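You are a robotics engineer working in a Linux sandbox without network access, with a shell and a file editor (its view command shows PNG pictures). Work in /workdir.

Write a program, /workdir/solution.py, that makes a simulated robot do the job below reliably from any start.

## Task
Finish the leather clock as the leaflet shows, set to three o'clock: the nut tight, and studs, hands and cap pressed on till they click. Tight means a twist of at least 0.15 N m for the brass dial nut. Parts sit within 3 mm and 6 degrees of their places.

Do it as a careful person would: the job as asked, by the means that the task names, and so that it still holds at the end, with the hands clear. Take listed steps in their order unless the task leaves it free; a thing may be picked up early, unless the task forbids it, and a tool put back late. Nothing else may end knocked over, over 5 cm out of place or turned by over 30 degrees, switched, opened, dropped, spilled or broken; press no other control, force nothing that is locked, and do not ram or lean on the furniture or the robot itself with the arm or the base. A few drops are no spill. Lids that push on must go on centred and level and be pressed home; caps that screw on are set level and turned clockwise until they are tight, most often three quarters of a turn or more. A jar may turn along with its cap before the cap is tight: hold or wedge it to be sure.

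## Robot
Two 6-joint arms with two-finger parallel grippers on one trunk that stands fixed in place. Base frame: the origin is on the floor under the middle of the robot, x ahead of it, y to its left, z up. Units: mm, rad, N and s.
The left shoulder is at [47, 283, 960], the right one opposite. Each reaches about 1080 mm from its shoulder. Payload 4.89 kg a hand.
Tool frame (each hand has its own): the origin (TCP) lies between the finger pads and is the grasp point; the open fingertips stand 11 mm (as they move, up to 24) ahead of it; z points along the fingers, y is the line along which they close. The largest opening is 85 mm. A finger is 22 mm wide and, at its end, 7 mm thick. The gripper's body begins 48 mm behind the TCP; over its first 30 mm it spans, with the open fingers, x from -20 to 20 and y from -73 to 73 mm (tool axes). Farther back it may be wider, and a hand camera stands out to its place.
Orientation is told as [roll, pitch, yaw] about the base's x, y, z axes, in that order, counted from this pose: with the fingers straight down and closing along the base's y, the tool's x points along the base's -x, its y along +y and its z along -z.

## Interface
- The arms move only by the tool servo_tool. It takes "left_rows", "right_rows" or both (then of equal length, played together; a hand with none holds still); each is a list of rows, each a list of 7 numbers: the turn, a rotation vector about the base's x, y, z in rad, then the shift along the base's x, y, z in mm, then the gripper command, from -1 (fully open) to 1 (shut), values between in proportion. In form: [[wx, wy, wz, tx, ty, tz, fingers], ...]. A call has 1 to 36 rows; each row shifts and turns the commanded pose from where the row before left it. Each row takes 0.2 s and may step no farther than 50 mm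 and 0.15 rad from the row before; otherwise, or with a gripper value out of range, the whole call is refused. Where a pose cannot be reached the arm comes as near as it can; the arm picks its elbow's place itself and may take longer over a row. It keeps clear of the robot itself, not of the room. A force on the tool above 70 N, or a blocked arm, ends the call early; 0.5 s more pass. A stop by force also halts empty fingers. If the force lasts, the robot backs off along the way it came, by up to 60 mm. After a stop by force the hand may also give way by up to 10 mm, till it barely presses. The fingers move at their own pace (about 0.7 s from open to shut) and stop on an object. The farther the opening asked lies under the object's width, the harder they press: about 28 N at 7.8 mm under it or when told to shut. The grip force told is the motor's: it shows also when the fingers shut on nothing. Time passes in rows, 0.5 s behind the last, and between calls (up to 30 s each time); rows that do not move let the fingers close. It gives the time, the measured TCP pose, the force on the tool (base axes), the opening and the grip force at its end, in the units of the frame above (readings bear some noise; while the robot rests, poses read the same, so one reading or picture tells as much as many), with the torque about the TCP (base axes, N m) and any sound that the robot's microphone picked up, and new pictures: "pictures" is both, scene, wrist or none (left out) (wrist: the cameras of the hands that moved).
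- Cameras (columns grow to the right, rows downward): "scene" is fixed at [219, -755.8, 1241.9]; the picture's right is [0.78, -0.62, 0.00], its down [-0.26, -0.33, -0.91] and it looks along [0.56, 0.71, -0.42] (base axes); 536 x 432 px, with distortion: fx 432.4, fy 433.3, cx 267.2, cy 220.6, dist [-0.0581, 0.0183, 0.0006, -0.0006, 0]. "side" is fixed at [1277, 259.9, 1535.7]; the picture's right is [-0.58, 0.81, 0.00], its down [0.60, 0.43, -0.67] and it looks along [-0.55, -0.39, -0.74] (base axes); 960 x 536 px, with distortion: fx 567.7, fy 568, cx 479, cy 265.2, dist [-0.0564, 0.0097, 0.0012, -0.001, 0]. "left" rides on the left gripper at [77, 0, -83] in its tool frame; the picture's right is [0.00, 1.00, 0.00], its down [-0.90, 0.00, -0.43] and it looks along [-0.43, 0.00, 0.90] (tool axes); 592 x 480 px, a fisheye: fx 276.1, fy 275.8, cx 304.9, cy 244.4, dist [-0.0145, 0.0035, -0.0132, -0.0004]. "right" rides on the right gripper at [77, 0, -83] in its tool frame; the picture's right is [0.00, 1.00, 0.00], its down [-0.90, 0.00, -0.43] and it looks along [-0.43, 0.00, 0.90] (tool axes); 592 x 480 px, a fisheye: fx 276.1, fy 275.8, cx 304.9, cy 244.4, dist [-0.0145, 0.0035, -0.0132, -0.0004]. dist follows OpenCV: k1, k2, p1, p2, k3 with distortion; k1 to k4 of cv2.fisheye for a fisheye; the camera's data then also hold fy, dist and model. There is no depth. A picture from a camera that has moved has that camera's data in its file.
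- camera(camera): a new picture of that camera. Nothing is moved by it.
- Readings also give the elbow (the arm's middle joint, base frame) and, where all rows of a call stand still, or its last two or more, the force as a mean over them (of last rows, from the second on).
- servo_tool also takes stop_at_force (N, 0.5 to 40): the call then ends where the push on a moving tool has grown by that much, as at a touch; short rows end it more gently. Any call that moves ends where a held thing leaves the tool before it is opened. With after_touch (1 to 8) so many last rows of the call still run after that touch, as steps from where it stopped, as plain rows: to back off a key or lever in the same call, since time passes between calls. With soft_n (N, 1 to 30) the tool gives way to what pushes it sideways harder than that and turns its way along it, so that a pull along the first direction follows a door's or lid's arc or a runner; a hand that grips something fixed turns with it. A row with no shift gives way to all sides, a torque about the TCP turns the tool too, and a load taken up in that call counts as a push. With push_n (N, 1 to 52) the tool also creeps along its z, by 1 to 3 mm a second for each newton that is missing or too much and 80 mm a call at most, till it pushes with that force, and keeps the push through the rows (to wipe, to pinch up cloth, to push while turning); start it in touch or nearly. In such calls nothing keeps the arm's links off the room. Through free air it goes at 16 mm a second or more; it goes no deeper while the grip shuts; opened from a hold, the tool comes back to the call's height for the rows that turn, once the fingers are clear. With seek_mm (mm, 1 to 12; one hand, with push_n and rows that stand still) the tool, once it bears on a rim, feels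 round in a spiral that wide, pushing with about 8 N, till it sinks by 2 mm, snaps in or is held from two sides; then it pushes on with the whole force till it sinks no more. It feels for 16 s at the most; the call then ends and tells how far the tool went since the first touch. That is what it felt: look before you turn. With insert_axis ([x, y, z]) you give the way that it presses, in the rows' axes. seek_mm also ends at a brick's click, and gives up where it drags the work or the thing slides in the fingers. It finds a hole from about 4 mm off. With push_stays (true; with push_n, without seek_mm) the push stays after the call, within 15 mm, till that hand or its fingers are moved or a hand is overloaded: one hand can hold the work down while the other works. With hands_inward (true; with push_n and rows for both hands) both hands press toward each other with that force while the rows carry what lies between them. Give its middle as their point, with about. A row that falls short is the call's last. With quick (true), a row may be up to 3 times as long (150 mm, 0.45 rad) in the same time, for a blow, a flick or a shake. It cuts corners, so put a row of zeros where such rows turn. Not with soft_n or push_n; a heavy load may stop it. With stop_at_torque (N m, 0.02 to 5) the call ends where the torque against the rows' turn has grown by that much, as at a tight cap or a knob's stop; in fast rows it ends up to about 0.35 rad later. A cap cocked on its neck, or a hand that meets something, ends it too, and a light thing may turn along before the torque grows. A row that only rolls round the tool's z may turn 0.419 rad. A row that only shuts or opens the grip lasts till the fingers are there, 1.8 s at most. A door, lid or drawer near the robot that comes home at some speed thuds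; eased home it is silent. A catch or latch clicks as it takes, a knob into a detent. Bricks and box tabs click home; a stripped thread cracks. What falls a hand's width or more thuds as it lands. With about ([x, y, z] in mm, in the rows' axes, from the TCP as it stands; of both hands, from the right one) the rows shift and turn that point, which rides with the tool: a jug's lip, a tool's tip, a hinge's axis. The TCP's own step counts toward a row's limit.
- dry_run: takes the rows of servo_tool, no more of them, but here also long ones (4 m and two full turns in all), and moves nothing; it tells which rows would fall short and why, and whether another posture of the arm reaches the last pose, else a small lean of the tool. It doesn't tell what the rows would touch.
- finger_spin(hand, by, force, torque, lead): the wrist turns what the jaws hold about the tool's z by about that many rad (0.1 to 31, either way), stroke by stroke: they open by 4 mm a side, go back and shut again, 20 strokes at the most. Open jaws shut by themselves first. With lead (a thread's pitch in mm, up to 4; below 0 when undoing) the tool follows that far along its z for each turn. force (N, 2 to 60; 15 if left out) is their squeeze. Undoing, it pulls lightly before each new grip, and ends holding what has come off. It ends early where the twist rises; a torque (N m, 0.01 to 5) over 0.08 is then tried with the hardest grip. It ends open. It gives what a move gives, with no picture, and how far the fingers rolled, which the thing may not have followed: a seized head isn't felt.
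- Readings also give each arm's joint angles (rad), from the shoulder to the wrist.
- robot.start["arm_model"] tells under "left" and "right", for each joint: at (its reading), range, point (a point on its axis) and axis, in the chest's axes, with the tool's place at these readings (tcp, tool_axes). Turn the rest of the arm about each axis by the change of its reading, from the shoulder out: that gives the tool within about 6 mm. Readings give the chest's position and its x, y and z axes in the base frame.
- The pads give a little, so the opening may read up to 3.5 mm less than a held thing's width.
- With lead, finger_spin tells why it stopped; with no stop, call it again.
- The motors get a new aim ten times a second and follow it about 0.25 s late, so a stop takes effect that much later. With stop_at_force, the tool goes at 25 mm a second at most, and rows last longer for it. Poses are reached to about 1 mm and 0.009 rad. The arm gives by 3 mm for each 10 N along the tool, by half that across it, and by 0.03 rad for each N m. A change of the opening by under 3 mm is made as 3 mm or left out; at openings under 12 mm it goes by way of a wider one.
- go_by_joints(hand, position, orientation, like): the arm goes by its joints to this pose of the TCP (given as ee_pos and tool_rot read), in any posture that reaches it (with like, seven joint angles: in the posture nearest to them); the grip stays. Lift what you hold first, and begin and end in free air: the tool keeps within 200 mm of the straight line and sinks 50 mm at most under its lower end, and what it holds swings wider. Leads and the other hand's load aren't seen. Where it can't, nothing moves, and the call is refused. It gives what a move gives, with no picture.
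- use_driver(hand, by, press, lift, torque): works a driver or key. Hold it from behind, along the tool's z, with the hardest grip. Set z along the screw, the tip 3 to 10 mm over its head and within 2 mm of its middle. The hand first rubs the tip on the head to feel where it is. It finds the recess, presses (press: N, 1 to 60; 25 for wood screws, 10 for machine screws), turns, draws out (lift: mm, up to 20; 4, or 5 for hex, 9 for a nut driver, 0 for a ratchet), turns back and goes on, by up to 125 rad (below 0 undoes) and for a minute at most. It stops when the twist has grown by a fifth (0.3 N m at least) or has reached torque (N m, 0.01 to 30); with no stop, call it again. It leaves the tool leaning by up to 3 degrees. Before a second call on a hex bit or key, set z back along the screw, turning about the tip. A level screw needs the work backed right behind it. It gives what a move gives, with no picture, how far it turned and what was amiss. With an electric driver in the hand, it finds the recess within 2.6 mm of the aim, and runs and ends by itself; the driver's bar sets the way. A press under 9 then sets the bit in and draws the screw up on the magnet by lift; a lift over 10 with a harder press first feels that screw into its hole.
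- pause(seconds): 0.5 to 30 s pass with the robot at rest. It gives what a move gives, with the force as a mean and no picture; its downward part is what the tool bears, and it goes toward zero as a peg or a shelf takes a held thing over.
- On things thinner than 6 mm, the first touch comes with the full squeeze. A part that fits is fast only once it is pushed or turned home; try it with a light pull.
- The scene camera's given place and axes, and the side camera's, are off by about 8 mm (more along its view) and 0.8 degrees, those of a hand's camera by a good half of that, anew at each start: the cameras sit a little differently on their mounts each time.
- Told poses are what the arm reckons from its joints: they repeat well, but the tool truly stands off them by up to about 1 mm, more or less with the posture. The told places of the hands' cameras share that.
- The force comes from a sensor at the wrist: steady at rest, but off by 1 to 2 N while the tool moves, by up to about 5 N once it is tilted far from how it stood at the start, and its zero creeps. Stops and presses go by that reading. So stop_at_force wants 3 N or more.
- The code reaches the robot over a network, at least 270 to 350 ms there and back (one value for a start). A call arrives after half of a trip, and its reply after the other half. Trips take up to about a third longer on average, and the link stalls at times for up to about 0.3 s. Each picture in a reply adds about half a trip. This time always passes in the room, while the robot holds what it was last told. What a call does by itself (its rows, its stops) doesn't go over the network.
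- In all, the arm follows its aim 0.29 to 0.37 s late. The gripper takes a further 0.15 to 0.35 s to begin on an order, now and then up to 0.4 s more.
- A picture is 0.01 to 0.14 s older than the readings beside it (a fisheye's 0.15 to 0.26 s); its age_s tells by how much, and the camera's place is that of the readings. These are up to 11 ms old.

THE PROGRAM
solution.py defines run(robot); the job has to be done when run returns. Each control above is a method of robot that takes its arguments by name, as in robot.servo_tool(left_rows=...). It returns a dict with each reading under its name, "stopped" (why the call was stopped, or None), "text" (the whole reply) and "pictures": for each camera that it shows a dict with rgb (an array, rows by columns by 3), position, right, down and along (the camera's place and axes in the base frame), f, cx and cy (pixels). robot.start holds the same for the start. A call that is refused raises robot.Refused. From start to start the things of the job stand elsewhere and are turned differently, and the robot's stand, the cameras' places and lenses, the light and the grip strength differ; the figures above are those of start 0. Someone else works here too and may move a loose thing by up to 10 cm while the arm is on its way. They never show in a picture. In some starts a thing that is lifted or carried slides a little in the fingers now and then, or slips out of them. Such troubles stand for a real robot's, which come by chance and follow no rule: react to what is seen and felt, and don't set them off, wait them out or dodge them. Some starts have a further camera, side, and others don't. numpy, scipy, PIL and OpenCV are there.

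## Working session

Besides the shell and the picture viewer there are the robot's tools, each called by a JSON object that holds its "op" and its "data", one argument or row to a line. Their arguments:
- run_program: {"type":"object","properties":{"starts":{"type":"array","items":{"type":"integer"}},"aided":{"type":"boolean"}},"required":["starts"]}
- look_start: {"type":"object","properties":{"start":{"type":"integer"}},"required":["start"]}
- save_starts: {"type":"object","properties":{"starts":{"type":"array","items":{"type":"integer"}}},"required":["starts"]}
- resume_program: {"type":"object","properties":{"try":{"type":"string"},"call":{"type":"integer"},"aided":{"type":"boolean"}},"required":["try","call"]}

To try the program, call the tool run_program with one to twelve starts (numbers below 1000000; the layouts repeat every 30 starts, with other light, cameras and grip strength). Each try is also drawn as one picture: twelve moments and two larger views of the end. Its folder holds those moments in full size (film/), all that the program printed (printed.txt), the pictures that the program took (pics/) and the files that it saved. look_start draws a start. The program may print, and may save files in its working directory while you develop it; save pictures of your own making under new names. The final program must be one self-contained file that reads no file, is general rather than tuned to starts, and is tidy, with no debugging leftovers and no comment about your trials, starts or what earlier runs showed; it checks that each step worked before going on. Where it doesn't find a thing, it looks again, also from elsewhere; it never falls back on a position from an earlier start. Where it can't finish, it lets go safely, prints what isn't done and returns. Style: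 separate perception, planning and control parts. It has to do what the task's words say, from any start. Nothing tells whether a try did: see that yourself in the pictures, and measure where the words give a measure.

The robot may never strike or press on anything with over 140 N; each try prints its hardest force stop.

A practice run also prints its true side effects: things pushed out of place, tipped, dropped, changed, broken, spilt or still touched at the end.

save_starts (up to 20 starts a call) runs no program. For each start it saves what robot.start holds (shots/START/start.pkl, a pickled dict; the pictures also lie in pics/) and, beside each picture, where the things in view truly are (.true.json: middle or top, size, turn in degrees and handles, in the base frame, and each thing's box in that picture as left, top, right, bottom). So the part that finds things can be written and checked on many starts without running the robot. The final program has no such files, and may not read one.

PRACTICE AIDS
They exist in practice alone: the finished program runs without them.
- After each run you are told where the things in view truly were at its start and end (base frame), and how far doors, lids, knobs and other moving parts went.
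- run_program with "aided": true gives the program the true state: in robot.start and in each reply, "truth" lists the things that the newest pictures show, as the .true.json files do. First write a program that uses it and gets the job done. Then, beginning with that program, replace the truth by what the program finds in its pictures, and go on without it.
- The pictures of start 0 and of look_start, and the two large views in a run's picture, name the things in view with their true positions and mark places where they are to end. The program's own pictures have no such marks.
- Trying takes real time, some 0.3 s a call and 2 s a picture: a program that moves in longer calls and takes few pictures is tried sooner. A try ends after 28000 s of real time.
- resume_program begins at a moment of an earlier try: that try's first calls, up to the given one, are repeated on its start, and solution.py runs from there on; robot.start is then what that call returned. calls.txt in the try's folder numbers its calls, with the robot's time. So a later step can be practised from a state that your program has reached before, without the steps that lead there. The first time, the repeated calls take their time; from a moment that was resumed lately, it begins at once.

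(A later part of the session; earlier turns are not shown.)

```bash
cd /workdir && wc -l src/*.py && cat dev/build.sh && cat dev/trace.py && ls runs | tail -20
```

```text
   116 src/a_geom.py
   173 src/b_view.py
   159 src/c1_bench.py
   371 src/c2_parts.py
   133 src/c3_dial.py
   423 src/c4_plan.py
   161 src/d_hand.py
   169 src/e_look.py
   297 src/f_task.py
  2002 total
cd /workdir; cat src/a_geom.py src/b_view.py src/c[1-4]_*.py src/d_hand.py src/e_look.py src/f_task.py > solution.py
[ "$1" = final ] || cat dev/trace.py >> solution.py
python -m pyflakes solution.py 2>/dev/null; python -m py_compile solution.py; wc -l solution.py


# ---- dev trace ----
import time, pickle, traceback, builtins
np.set_printoptions(precision=1, suppress=True, linewidth=200)
_LOG = open('log.txt', 'w'); _S = {'t': 0.0, 'truth': [], 'n': 0, 'calls': 0}; _VIEWS = []; _T0 = time.time()
def log(*a):
    _LOG.write('%5.0f c%d ' % (_S['t'], _S['calls']) + ' '.join(('%.2f' % x if isinstance(x, (float, np.floating)) else str(x)) for x in a) + '\n'); _LOG.flush()
def print(*a): log('PRINT', *a); builtins.print('%d' % _S['t'], *a)
def wrapm(cls, name, before=None, after=None):
    f = getattr(cls, name)
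    def g(self, *a, **k):
        if before: before(self, *a, **k)
        r = f(self, *a, **k)
        if after: after(r, self, *a, **k)
        return r
    setattr(cls, name, g)
_TN = {'round stud': 'round silver stud', 'pyramid stud': 'black pyramid stud', 'hour hand': 'short hour hand', 'rosette': 'leather rosette', 'nut': 'brass dial nut', 'turquoise stud': 'turquoise stud'}
def truth_of(part):
    s = part.shape; c = part.pose.apply((s.points.min(0) + s.points.max(0)) / 2)
    T = [t for t in _S['truth'] if t['name'] == _TN.get(s.name)]
    if not T: return ''
    t = min(T, key=lambda t: np.linalg.norm(t['centre'] - c))
    return 'truth d%s tilt %s' % (np.array(t['centre']) - c, t.get('tilt'))
def dpart(p): return '%s %s tilt %d b%d fill %.2f merit %d' % (p.shape.name, p.middle, np.degrees(p.tilt), np.degrees(bearing(p.pose.R[:, 0 if p.shape.blade or p.tilt < .05 else 2])), p.fill, p.merit)
class _Robot:
    def __init__(s, r): s.r = r; s.start = r.start; s.Refused = r.Refused
    def __getattr__(s, n):
        f = getattr(s.r, n)
        def g(**k):
            r = f(**k); _S['calls'] += 1; _S['t'] = r.get('time_s', _S['t'])
            if r.get('truth'): _S['truth'] = r['truth']
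            if r.get('heard'): log('   heard', r['heard'])
            if r.get('stopped') and 'stop_at_force' not in k: log('   stopped', n, r['stopped'])
            return r
        return g
def _look(v, h):
    v.n = len(_VIEWS)
    _VIEWS.append(dict(n=len(_VIEWS), side=h.side, jpg=cv2.imencode('.webp', v.rgb.astype(np.uint8), [cv2.IMWRITE_WEBP_QUALITY, 95])[1], f=v.focal, c=v.centre, dist=v.dist, told=(v.told.p, v.told.R), width=v.width, mount=(h.mount.p, h.mount.R), tint=h.tint, truth=_S['truth'], t=_S['t']))
wrapm(Hand, 'look', after=_look)
def _known(r, L):
    _S['maps'] = [m[::2, ::2].astype(np.float16) for m in (L.scene.bench.clutter, L.scene.bench.sheets)]
    log('KNOWN', len(L.scene.loose), 'dial', L.scene.dial.centre, np.degrees(L.scene.dial.noon), 'mat', L.scene.bench.pose.p, np.degrees(bearing(L.scene.bench.pose.R[:, 0])), 'edge', L.scene.bench.table_edge, 'real %d' % (time.time() - _T0))
wrapm(Lookout, 'get_to_know', after=_known)
def _added(r, L, views, *a):
    log('  found', len(r), 'v%d' % len(_VIEWS))
    for p in r:
        if len(r) < 6 or p.fill < 0.5: log('     ', dpart(p))
wrapm(Lookout, 'add_parts', after=_added)
wrapm(Lookout, 'find_dial', after=lambda r, L: log('  find_dial', L.scene.dial.centre, np.degrees(L.scene.dial.noon), 'v%d' % len(_VIEWS)))
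_FITS = []
def _pp(p): return (p.shape.name, p.pose.p.copy(), p.pose.R.copy(), p.fill, p.trust)
def _state(L): sc = L.scene; return dict(mat=(sc.bench.pose.p, sc.bench.pose.R), edge=sc.bench.table_edge, dial=(sc.dial.centre, sc.dial.noon), fitted=[(s.name, p.p, p.R) for s, p in sc.dial.fitted], loose=[_pp(p) for p in sc.loose])
def _refit(r, L, part, views, leeway=9.0):
    _FITS.append(dict(state=_state(L), part=_pp(part), fit=_pp(r), views=[v.n for v in views], leeway=leeway))
    if leeway > 5: log('  fit', dpart(r), 'moved %.1f' % np.linalg.norm(r.middle - part.middle), truth_of(r), 'v%d' % len(_VIEWS))
wrapm(Lookout, 'refit', after=_refit)
wrapm(Lookout, 'last_look', after=lambda r, L, h, p, v: log('  last look', r, 'offset', h.offset, 'v%d' % len(_VIEWS)))
wrapm(Clockmaker, 'install', before=lambda m, s: log('SEAT', s.name, 'real %d' % (time.time() - _T0)))
def _mv(m, h, part, mv, views):
    T = mv.taken @ mv.grip
    log('  move', mv.side, 'cost', mv.cost, 'risk', mv.risk, 'el %d' % np.degrees(np.arcsin(min(1, -T.R[2, 2]))), 'lean %d' % np.degrees(np.arccos(np.clip(-mv.grip.R[2, 2], -1, 1))), 'w', mv.width, mv.opening, 'pull' if mv.pull is not None else 'seat' if mv.rest is None else 'rest %s tilt %d' % (mv.rest.p, np.degrees(np.arccos(np.clip(mv.rest.R[2, 2], -1, 1)))), '' if mv.pull is None else mv.pull)
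wrapm(Clockmaker, 'close_in', before=_mv)
wrapm(Clockmaker, 'take', after=lambda r, m, h, p, mv, v: log('  held', h.load.pose.p, 'vs plan', h.load.pose.p - mv.grip.inverse().p, 'w', h.width))
_follow = Hand.follow
def _f(self, poses, step=45.0, rest=0, **o):
    f0 = self.force; r = _follow(self, poses, step, rest, **o)
    e = self.pose.p - poses[-1].p
    if self.stopped or np.linalg.norm(e) > 1.8 or _S.get('v'): log('    follow', o.get('stop_at_force', ''), 'err', e, 'tool', e @ self.pose.R, 'dF', self.force - f0, 'STOP' if self.stopped else '')
    return r
Hand.follow = _f
def _fin(r, m, h, home, seat, start, gap):
    e = h.pose.p - home.p; log('  in at', e, 'tool', (e * [1, 1, 0]) @ home.R, 'gap', gap, 'pecks', _S['n'], 'w', h.width, 'v%d' % len(_VIEWS)); _S['n'] = 0
wrapm(Clockmaker, 'feel_in', after=_fin)
def _ro(g, place): _S['n'] += 1; log('    miss', place)
wrapm(Guess, 'rule_out', before=_ro)
_fh = find_hole
def find_hole(view, guess):
    r = _fh(view, guess); log('  hole', r - guess); return r
_te = turn_error
def turn_error(*a):
    r = _te(*a); log('  turn error', np.degrees(r), 'v%d' % len(_VIEWS)); return r
wrapm(Clockmaker, 'press', before=lambda m, s: log('  press'))
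wrapm(Hand, 'spin', after=lambda r, h, **k: log('  spin', h.pose.p, h.stopped, [l for l in h.reading['text'].split('\n') if 'roll' in l or 'twist' in l][:2]))
_run = run
def run(robot):
    try: _run(_Robot(robot))
    except Exception: log(traceback.format_exc()); builtins.print(traceback.format_exc()[-700:])
    finally:
        pickle.dump(_VIEWS, open('views.pkl', 'wb')); pickle.dump((_FITS, _S.get('maps')), open('fits.pkl', 'wb')); log('END real %d' % (time.time() - _T0))
018_start11
018_start14
018_start15
018_start17
018_start2
018_start26
018_start27
018_start28
018_start3
018_start5
018_start9
019_start18
019_start8
020_start8
021_start1
021_start18
021_start26
021_start27
021_start5
021_start8
```

```bash
cd /workdir && cat src/a_geom.py src/b_view.py src/c1_bench.py
```

```text
from functools import cached_property, lru_cache

import cv2
import numpy as np
from numpy.lib.stride_tricks import sliding_window_view
from scipy.ndimage import map_coordinates
from scipy.optimize import least_squares, linear_sum_assignment, minimize
from scipy.spatial.transform import Rotation

UP = np.array([0.0, 0.0, 1.0])
DOWNWARD = np.diag([-1.0, 1.0, -1.0])
MIRROR = np.diag([1.0, -1.0, 1.0])
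SIDES = ("right", "left")


def unit(v):
    v = np.asarray(v, float)
    return v / np.maximum(np.linalg.norm(v, axis=-1, keepdims=True), 1e-9)


def turn(vector):
    return Rotation.from_rotvec(vector).as_matrix()


def turn_between(first, second):
    return Rotation.from_matrix(second @ np.swapaxes(first, -1, -2)).as_rotvec()


def about(axis, angle):
    i, j = (axis + 1) % 3, (axis + 2) % 3
    R = np.zeros(np.shape(angle) + (3, 3))
    R[..., axis, axis], R[..., i, i], R[..., j, j] = 1, np.cos(angle), np.cos(angle)
    R[..., j, i], R[..., i, j] = np.sin(angle), -np.sin(angle)
    return R


def heading(angle):
    angle = np.asarray(angle, float)
    return np.stack([np.cos(angle), np.sin(angle), np.zeros_like(angle)], -1)


def bearing(v):
    return np.arctan2(v[..., 1], v[..., 0])


def wrap(angle, period=2 * np.pi):
    return (angle + period / 2) % period - period / 2


def ramp(value, zero, one):
    return np.clip((value - zero) / (one - zero), 0, 1)


def frame(z, x):
    """Axes with the given z and an x as near to the given one as can be."""
    z = unit(z)
    x = unit(x - z * np.sum(z * x, -1, keepdims=True))
    return np.stack(np.broadcast_arrays(x, np.cross(z, x), z), -1)


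CIRCLE = heading(np.arange(48) * np.pi / 24)


class Pose:
    def __init__(self, p, R):
        self.p, self.R = np.array(p, float), np.array(R, float)

    def __matmul__(self, other):
        return Pose(self.p + self.R @ other.p, self.R @ other.R)

    def inverse(self):
        return Pose(-self.R.T @ self.p, self.R.T)

    def apply(self, points):
        return np.asarray(points) @ self.R.T + self.p

    def shifted(self, offset):
        return Pose(self.p + offset, self.R)


BASE = np.array([60.0, -420.0, 960.0])
UPPER_ARM, FOREARM, SIDE_STEP, WRIST_LINK, HAND_LENGTH = 425.0, 392.0, 134.0, 100.0, 242.0
JOINT_LOW = np.array([-2.96, -1.65, 0.035, -1.15, -2.96, -3.05])
JOINT_HIGH = np.array([2.96, 1.95, 2.86, 4.76, 2.96, 3.05])
CAMERA_MOUNT = Pose([76.9, 0.0, -83.3], np.array([[0, 1, 0], [-0.9028, 0, -0.43], [-0.43, 0, 0.9028]]).T)


def fingertip(width):
    """How far the fingertips stand ahead of the TCP at this opening."""
    return np.sqrt(57.5 ** 2 - (37 - (85.4 - width) / 2) ** 2) - 33


def joints_for(side, p, R):
    """Joint angles for tool poses, and how far (rad) the nearest joint stays from its limit."""
    if side == "left":
        p, R = p @ MIRROR, MIRROR @ R @ MIRROR
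    wrist = p - HAND_LENGTH * R[..., :, 2] - BASE
    out = np.maximum(np.hypot(wrist[..., 0], wrist[..., 1]), SIDE_STEP + 1)
    swing = bearing(wrist) - np.arcsin(SIDE_STEP / out)
    M = about(2, -swing) @ R @ DOWNWARD
    pitch = np.arctan2(M[..., 0, 2], M[..., 2, 2])
    r = np.sqrt(out ** 2 - SIDE_STEP ** 2) - WRIST_LINK * np.cos(pitch)
    h = wrist[..., 2] + WRIST_LINK * np.sin(pitch)
    stretch = (r * r + h * h - UPPER_ARM ** 2 - FOREARM ** 2) / (2 * UPPER_ARM * FOREARM)
    elbow = np.arccos(np.clip(stretch, -1, 1))
    shoulder = np.arctan2(r, h) - np.arctan2(FOREARM * np.sin(elbow), UPPER_ARM + FOREARM * np.cos(elbow))
    q = np.stack([swing, shoulder, elbow, shoulder + elbow - pitch, np.pi / 2 + np.arcsin(np.clip(M[..., 1, 2], -1, 1)),
                  np.arctan2(-M[..., 1, 0], M[..., 1, 1])], -1)
    room = np.minimum(q - JOINT_LOW, JOINT_HIGH - q).min(-1)
    return q, np.minimum(room, 1.2 - np.abs(q[..., 4] - np.pi / 2)) - np.maximum(stretch - 1, 0)


def tool_axes_for(side, q):
    pitch = q[..., 1] + q[..., 2] - q[..., 3]
    R = about(2, q[..., 0]) @ about(1, pitch) @ about(0, np.pi / 2 - q[..., 4]) @ about(2, -q[..., 5]) @ DOWNWARD
    return MIRROR @ R @ MIRROR if side == "left" else R


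def gripper_pieces(width):
    """Convex pieces (corner points in tool axes) that enclose the gripper at this opening."""
    tip, half = fingertip(width), width / 2
    pieces = []
    for s in (-1, 1):
        for corners in (
                [(11, half, tip), (11, half + 7, tip), (11, half + 7, tip - 38), (11, half, tip - 38)],
                [(11, half + 7, tip - 3), (11, half + 13.5, tip - 7), (11, half + 15, tip - 30), (11, half + 7, tip - 38)],
                [(14, half + 14, tip - 26), (14, half + 32, tip - 42), (14, half + 32, tip - 57), (20, half, tip - 57),
                 (20, half, tip - 36)],
                [(20, half + 32, tip - 50), (20, 75, -52), (20, 75, -92), (20, 0, -92), (20, 0, -48), (20, half, tip - 50)]):
            pieces.append(np.array([(k * x, s * y, z) for x, y, z in corners for k in (-1, 1)]))
    ring = 39 * heading(np.arange(12) * np.pi / 6)
    pieces.append(np.vstack([ring + [0, 0, -62], ring + [0, 0, -200]]))
    for low, high in (((30, -20, -117), (102, 20, -77)), ((-57, -20, -122), (-30, 20, -77))):
        pieces.append(np.array([(x, y, z) for x in (low[0], high[0]) for y in (low[1], high[1]) for z in (low[2], high[2])]))
    return pieces


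class View:
    """A hand camera's picture with the pose it was taken from."""

    def __init__(self, picture, width, mount, tint=(0, 0)):
        self.tint, self.materials = tint, None
        self.rgb = np.asarray(picture["rgb"], np.float32)
        self.focal = np.array([picture["f"], picture["fy"]])
        self.centre = np.array([picture["cx"], picture["cy"]])
        self.dist = np.array(picture["dist"], float)
        self.told = Pose(picture["position"], np.array([picture["right"], picture["down"], picture["along"]]).T)
        self.width = width
        self.set_mount(mount)

    def set_mount(self, mount):
        self.pose = self.told @ mount
        self.tool = self.told @ CAMERA_MOUNT.inverse()
        rows, cols = np.indices(self.rgb.shape[:2])
        self.clear = (np.hypot(cols - self.centre[0], rows - self.centre[1]) < 280).astype(np.uint8)
        for piece in gripper_pieces(self.width)[:8]:
            edges = (piece[:, None, None] + np.linspace(0, 1, 5)[:, None] * (piece[None, :, None] - piece[:, None, None]))
            outline = cv2.convexHull(self.project(self.tool.apply(edges.reshape(-1, 3))).astype(np.float32))
            cv2.fillConvexPoly(self.clear, np.round(outline).astype(np.int32), 0)
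        self.clear[410:] = 0
        self.clear = cv2.erode(self.clear, np.ones((7, 7), np.uint8), borderValue=0)

    def bent(self, angle):
        a = angle * angle
        return angle * (1 + a * (self.dist[0] + a * (self.dist[1] + a * (self.dist[2] + a * self.dist[3]))))

    def project(self, points, pose=None):
        pose = pose or self.pose
        c = (points - pose.p) @ pose.R
        off_axis = np.hypot(c[..., 0], c[..., 1]) + 1e-9
        angle = np.arctan2(off_axis, c[..., 2])
        radius = self.bent(np.minimum(angle, 1.3)) + np.maximum(angle - 1.3, 0)
        return c[..., :2] * (radius / off_axis)[..., None] * self.focal + self.centre

    def covered_by(self, corners):
        """The pixels inside a flat outline."""
        steps = np.linspace(0, 1, 40, endpoint=False)[:, None]
        outline = np.vstack([a + steps * (b - a) for a, b in zip(corners, np.roll(corners, -1, 0))])
        return cv2.fillPoly(np.zeros(self.clear.shape, np.uint8), [np.round(self.project(outline)).astype(np.int32)], 1)

    def on_level(self, pixels, height):
        """Where the rays through these pixels meet a level plane."""
        m = (pixels - self.centre) / self.focal
        radius = np.linalg.norm(m, axis=-1, keepdims=True) + 1e-9
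        angle = radius
        for _ in range(6):
            angle = angle - (self.bent(angle) - radius)
        rays = np.concatenate([m / radius * np.sin(angle), np.cos(angle)], -1) @ self.pose.R.T
        return self.pose.p + rays * ((height - self.pose.p[2]) / np.minimum(rays[..., 2], -1e-3))[..., None]

    def sample(self, points, image=None):
        """Colours at a grid of points, and which of them the gripper does not hide."""
        uv = self.project(points).astype(np.float32)
        u, v = uv[..., 0].copy(), uv[..., 1].copy()
        return (cv2.remap(self.rgb if image is None else image, u, v, cv2.INTER_LINEAR),
                cv2.remap(self.clear, u, v, cv2.INTER_NEAREST) > 0)


def level_grid(xs, ys, height):
    return np.stack(np.broadcast_arrays(np.asarray(xs)[:, None], np.asarray(ys)[None, :], height), -1).astype(float)


def disc(radius):
    return cv2.getStructuringElement(cv2.MORPH_ELLIPSE, (2 * int(radius) + 1,) * 2)


def blur(image, sigma):
    return cv2.GaussianBlur(np.asarray(image, np.float32), (0, 0), sigma)


def dark_spots(view):
    """Pixel positions of small dark spots on bright orange ground."""
    red = view.rgb[..., 0]
    ground = cv2.morphologyEx(blur(view.rgb, 0.8), cv2.MORPH_CLOSE, disc(9))
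    depth = 1 - red / np.maximum(ground[..., 0], 1)
    spots = (depth > 0.5) & (ground[..., 0] > 60) & (ground[..., 0] > 1.3 * ground[..., 2]) & (view.clear > 0)
    count, labels, stats, _ = cv2.connectedComponentsWithStats(spots.astype(np.uint8))
    found = []
    for i in range(1, count):
        x, y, w, h, area = stats[i]
        if 3 <= area < 250 and area > 0.55 * w * h and max(w, h) < 3 * min(w, h):
            box = np.s_[y - 1:y + h + 1, x - 1:x + w + 1]
            weight = cv2.dilate((labels[box] == i).astype(np.uint8), np.ones((3, 3))) * np.clip(depth[box] - 0.2, 0, 0.55)
            rows, cols = np.indices(weight.shape)
            found.append([x - 1 + np.average(cols, weights=weight), y - 1 + np.average(rows, weights=weight)])
    return np.array(found).reshape(-1, 2)


DIAL_RADIUS, HOLE_CIRCLE, DIAL_HEIGHT = 115.0, 86.0, 30.0
HOUR = np.pi / 6


def hole_places(centre, angle):
    """The twelve holes, clockwise from twelve o'clock."""
    return centre + HOLE_CIRCLE * heading(angle - np.arange(12) * HOUR)


def find_hole_ring(view):
    """Centre and turn of the dial's ring of holes in one picture, its height from the ring's size."""
    level = view.pose.p[2] - 300
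    spots = view.on_level(dark_spots(view), level) @ [1, 1j, 0]
    first, second = np.nonzero(~np.eye(len(spots), dtype=bool))
    if len(first) < 12:
        return None
    step = np.exp(2j * HOUR)
    centres = (spots[second] - step * spots[first]) / (1 - step)
    arms = spots[first] - centres
    rings = centres[:, None] + arms[:, None] * np.exp(1j * HOUR * np.arange(12))
    misses = np.abs(rings[:, :, None] - spots).min(2) / np.abs(arms)[:, None]
    votes = np.clip(1 - (misses / 0.08) ** 2, 0, 1).sum(1) * (np.abs(arms) > 40) * (np.abs(arms) < 220)
    best = votes.argmax()
    if votes[best] < 6:
        return None
    seen = np.array([centres[best].real, centres[best].imag, level])
    return view.pose.p + (seen - view.pose.p) * HOLE_CIRCLE / abs(arms[best]), np.angle(arms[best])


def calibrate(views, height=None):
    """The camera's true seat on its hand and the dial's height, from several looks at the dial's holes."""
    pairs, rings = [], []
    for view in views:
        ring = find_hole_ring(view)
        if ring is None:
            continue
        same = [i for i, other in enumerate(rings)
                if np.linalg.norm((ring[0] - other[0])[:2]) < 15 and abs(wrap(ring[1] - other[1], HOUR)) < 0.04]
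        if not same:
            rings.append(ring)
        which = same[-1] if same else len(rings) - 1
        spots = dark_spots(view)
        places = hole_places(ring[0], rings[which][1] + wrap(ring[1] - rings[which][1], HOUR))
        gaps = np.linalg.norm(view.project(places)[:, None] - spots, axis=2)
        seen = gaps.min(1) < 12
        pairs.append((view, which, seen, spots[gaps.argmin(1)][seen]))
    if len(pairs) - len(rings) < 3:
        return None

    def misfit(x):
        mount = Pose(x[:3], turn(x[3:6] / 300))
        holes = [hole_places([a, b, height or x[6]], angle / 100) for a, b, angle in x[7:].reshape(-1, 3)]
        return np.concatenate([(view.project(holes[which][seen], view.told @ mount) - spots).ravel()
                               for view, which, seen, spots in pairs] + [x[:6] * 0.02])

    first = np.r_[np.zeros(6), rings[0][0][2], np.ravel([[*centre[:2], 100 * angle] for centre, angle in rings])]
    fit = least_squares(misfit, first, loss="soft_l1", f_scale=0.5)
    ends = np.cumsum([2 * seen.sum() for _, _, seen, _ in pairs])
    if max(np.median(np.abs(part)) for part in np.split(fit.fun, ends)[:-1]) > 0.8:
        return None
    return Pose(fit.x[:3], turn(fit.x[3:6] / 300)), np.r_[fit.x[-3:-1], height or fit.x[6]]


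MAT_DEPTH, MAT_HALF, MAT_THICKNESS = 350.0, 370.0, 8.5
MAT = (0, 342.5, -MAT_HALF, MAT_HALF, 0)
RAIL = (342.5, MAT_DEPTH, -MAT_HALF, MAT_HALF, 26)
BOARDS = ((180, 285.5, 160, 310, 12.5), (180, 285.5, -310, -160, 12.5))
BOARD_HOLES = level_grid((205, 260), (-285, -235, -185, 185, 235, 285), 4).reshape(-1, 3)
LABEL = (8, 35.5, -75, 75, 0)
TAB = (105, 137, -12, 12, 10 - DIAL_HEIGHT)
SHAFT_HEIGHT = 40.0
WOOD_WARMTH = 0.58
SILVER, BLACK, BRASS, RED, TEAL = range(5)


def corners_of(block):
    near, far, right, left, top = block
    return np.array([(near, right, top), (far, right, top), (far, left, top), (near, left, top)], float)


class Relief:
    """Heights over the work area, one cell a millimetre."""
    XS, YS = np.arange(300.0, 1250), np.arange(-800.0, 800)
    CORNER = np.array([XS[0], YS[0]])

    def __init__(self, heights):
        self.heights = np.array(heights, np.float32)

    def cells(self, points):
        return (np.clip(points[..., 0] - (self.XS[0] - 0.5), 0, len(self.XS) - 1).astype(np.int32),
                np.clip(points[..., 1] - (self.YS[0] - 0.5), 0, len(self.YS) - 1).astype(np.int32))

    def at(self, points):
        return self.heights[self.cells(points)]

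    def add_flat(self, corners):
        inside = cv2.fillConvexPoly(np.zeros(self.heights.shape, np.uint8),
                                    np.round(8 * (corners[:, :2] - self.CORNER)[:, ::-1]).astype(np.int32), 1, shift=3)
        np.maximum(self.heights, inside * np.float32(corners[0, 2]), out=self.heights)

    def add_points(self, points):
        for offset in level_grid((-0.5, 0.5), (-0.5, 0.5), 0).reshape(-1, 3):
            np.maximum.at(self.heights, self.cells(points + offset), points[:, 2].astype(np.float32))

    def grown(self, margin):
        return Relief((cv2.dilate if margin > 0 else cv2.erode)(self.heights, disc(abs(margin))))

    def hides(self, points, eye):
        """Which points of a level grid are hidden from the eye, or seen against the floor."""
        slant = ((eye - points) / (eye[2] - points[..., 2:])).astype(np.float32)
        hidden = self.at(points - 10 * slant) < points[..., 2] - 100
        for rise in (1, 5, 10, 15, 20, 26, 33):
            hidden |= self.at(points + rise * slant) > points[..., 2] + rise
        return hidden


def chroma(rgb):
    """How warm and how pink a colour is, whatever its brightness."""
    red, green, blue = np.moveaxis(np.log(rgb + 8), -1, 0)
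    return np.stack([red - blue, red + blue - 2 * green], -1)


def surroundings(image, low, high):
    """The median of each pixel's wide neighbourhood, held between two values."""
    return low + cv2.medianBlur((255 * ramp(image, low, high)).astype(np.uint8), 61) * np.float32((high - low) / 255)


def mat_tint(views, dial_centre):
    """The chroma that one camera gives to the mat around the dial."""
    ring = dial_centre - DIAL_HEIGHT * UP + np.arange(125, 160, 3)[:, None, None] * heading(np.arange(0, 6.28, 0.05))
    colours = np.concatenate([rgb[seen] for rgb, seen in (view.sample(ring) for view in views)])
    tints = chroma(colours[colours.max(1) <= max(245, np.percentile(colours.max(1), 15))])
    return np.median(tints[tints[:, 0] < np.percentile(tints[:, 0], 20) + 0.15], 0).astype(np.float32)


def mean_over(views, images, grid, steepest=0.6, relief=None):
    """What the views agree on over a level grid, and how much they saw of each cell."""
    total, weight = 0.0, 1e-3
    for view, image in zip(views, images):
        values, seen = view.sample(grid, image)
        share = seen * ramp(unit(view.pose.p - grid)[..., 2], steepest, 1)
        if relief:
            share *= ~relief.hides(grid, view.pose.p)
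        total, weight = total + np.atleast_3d(values) * share[..., None], weight + share
    return (total / weight[..., None]).astype(np.float32), weight


def find_mat(views, level):
    """The pose of the middle of the mat's front edge, or None."""
    xs, ys = np.arange(450.0, 1150, 2), np.arange(-750.0, 750, 2)
    green = [ramp(chroma(view.rgb)[..., 0] - view.tint[0], WOOD_WARMTH, 0) for view in views]
    green = mean_over(views, green, level_grid(xs, ys, level))[0][..., 0]
    _, labels, stats, _ = cv2.connectedComponentsWithStats(cv2.morphologyEx((green > 0.6).astype(np.uint8), cv2.MORPH_OPEN, disc(2)))
    if len(stats) < 2:
        return None
    middle, _, angle = cv2.minAreaRect(np.argwhere(labels == 1 + stats[1:, 4].argmax()).astype(np.float32))
    t = np.linspace(-1, 1, 100)
    rims = [np.c_[np.r_[0 * t - out, 170 + 160 * t, 170 + 160 * t],
                  np.r_[360 * t, 0 * t + MAT_HALF + out, 0 * t - MAT_HALF - out], np.zeros(300)] for out in (3, -3)]

    def contrast(x, image):
        cells = (Pose([x[0], x[1], 0], about(2, x[2] / 300)).apply(rims)[..., :2] - [xs[0], ys[0]]) / 2
        outside, inside = map_coordinates(image, np.moveaxis(cells, -1, 0), order=1).mean(1)
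        return outside - inside

    angle = wrap(np.radians(angle), np.pi / 2)
    x = np.r_[[xs[0], ys[0]] + 2 * np.array(middle) - MAT[1] / 2 * heading(angle)[:2], 300 * angle]
    for sigma in (6, 2, 0.8):
        fit = minimize(contrast, x, (blur(green, sigma),), "Nelder-Mead",
                       options={"initial_simplex": x + 2 * sigma * np.eye(4, 3), "xatol": 0.05})
        x = fit.x
    return Pose([x[0], x[1], level], about(2, x[2] / 300)) if fit.fun < -0.45 else None


class Bench:
    """The table and the mat with its rail and boards: all that stays where it is."""

    def __init__(self, pose, views):
        self.pose, self.level, self.table = pose, pose.p[2], pose.p[2] - MAT_THICKNESS
        xs = pose.p[0] + np.arange(-160.0, -8)
        grid = level_grid(xs, pose.p[1] + np.arange(-400.0, 400, 4), self.table)
        light = np.median(mean_over(views, [np.log(view.rgb[..., 0] + 8) for view in views], grid)[0][..., 0], 1)
        self.table_edge = xs[2 + np.argmax(light[4:] - light[:-4])]
        self.ground = Relief(np.repeat((self.table * (Relief.XS >= self.table_edge))[:, None], len(Relief.YS), 1))
        for block in (MAT, RAIL) + BOARDS:
            self.ground.add_flat(pose.apply(corners_of(block)))
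        self.clutter = self.sheets = np.zeros_like(self.ground.heights)

    def beyond_mat(self, points):
        """How far points lie outside the mat."""
        local = self.pose.inverse().apply(points)
        return np.linalg.norm(np.maximum(np.abs(local[..., :2] - [MAT_DEPTH / 2, 0]) - [MAT_DEPTH / 2, MAT_HALF], 0), axis=-1)

    def covers(self, view, block, margin):
        inside = view.covered_by(self.pose.apply(corners_of(block)))
        return (cv2.dilate if margin > 0 else cv2.erode)(inside, disc(abs(margin))) > 0

    def materials(self, view):
        """For each pixel, how much it looks like each of the parts' materials and unlike the bench."""
        if view.materials is not None:
            return view.materials
        rgb = blur(view.rgb, 0.7)
        warm, pink = np.moveaxis(chroma(rgb) - view.tint, -1, 0)
        shade = (rgb[..., 0] + 4) / (surroundings(rgb[..., 0], 0, 255) + 4)
        on_mat = self.covers(view, MAT, 4) & ~self.covers(view, BOARDS[0], -3) & ~self.covers(view, BOARDS[1], -3)
        grey = ramp(warm, surroundings(np.where(on_mat, 1, warm), 0.3, WOOD_WARMTH) - 0.06, 0.1)
        neutral = np.where(on_mat, np.minimum(ramp(pink - surroundings(pink, 0, 0.1), 0.005, 0.11), 1.5 * grey), grey)
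        label = self.covers(view, LABEL, 2) & (view.clear > 0)
        if label.any():
            paper = np.median(warm[label])
            dimmed = ramp(rgb[label, 1], 240, 190) * (np.median(rgb[label, 0]) > 250)
            neutral[label] = np.maximum(ramp(warm[label], paper - 0.02, paper - 0.13), dimmed) * ramp(pink[label], 0, 0.08)
        neutral *= ramp(pink, 0.4, 0.28) * ramp(pink, -0.2, -0.05)
        dark = ramp(shade, 0.8, 0.45) * np.maximum(ramp(warm, 0.55, 0.35) * ramp(pink, -0.2, 0.03), ramp(shade, 0.5, 0.3))
        glint = ramp(rgb[..., 0], 238, 250) * ramp(shade, 1.0, 1.1)
        view.materials = np.dstack([
            neutral * ramp(shade, 0.4, 0.65), np.maximum(dark, 0.6 * neutral),
            np.maximum(ramp(pink, -0.04, -0.24) * ramp(warm, 0.1, 0.35), 0.6 * glint), ramp(pink, 0.2, 0.5) * ramp(warm, 0.1, 0.3),
            ramp(warm, -0.1, -0.5) * ramp(pink, 0, -0.2)]).astype(np.float32)
        return view.materials
```

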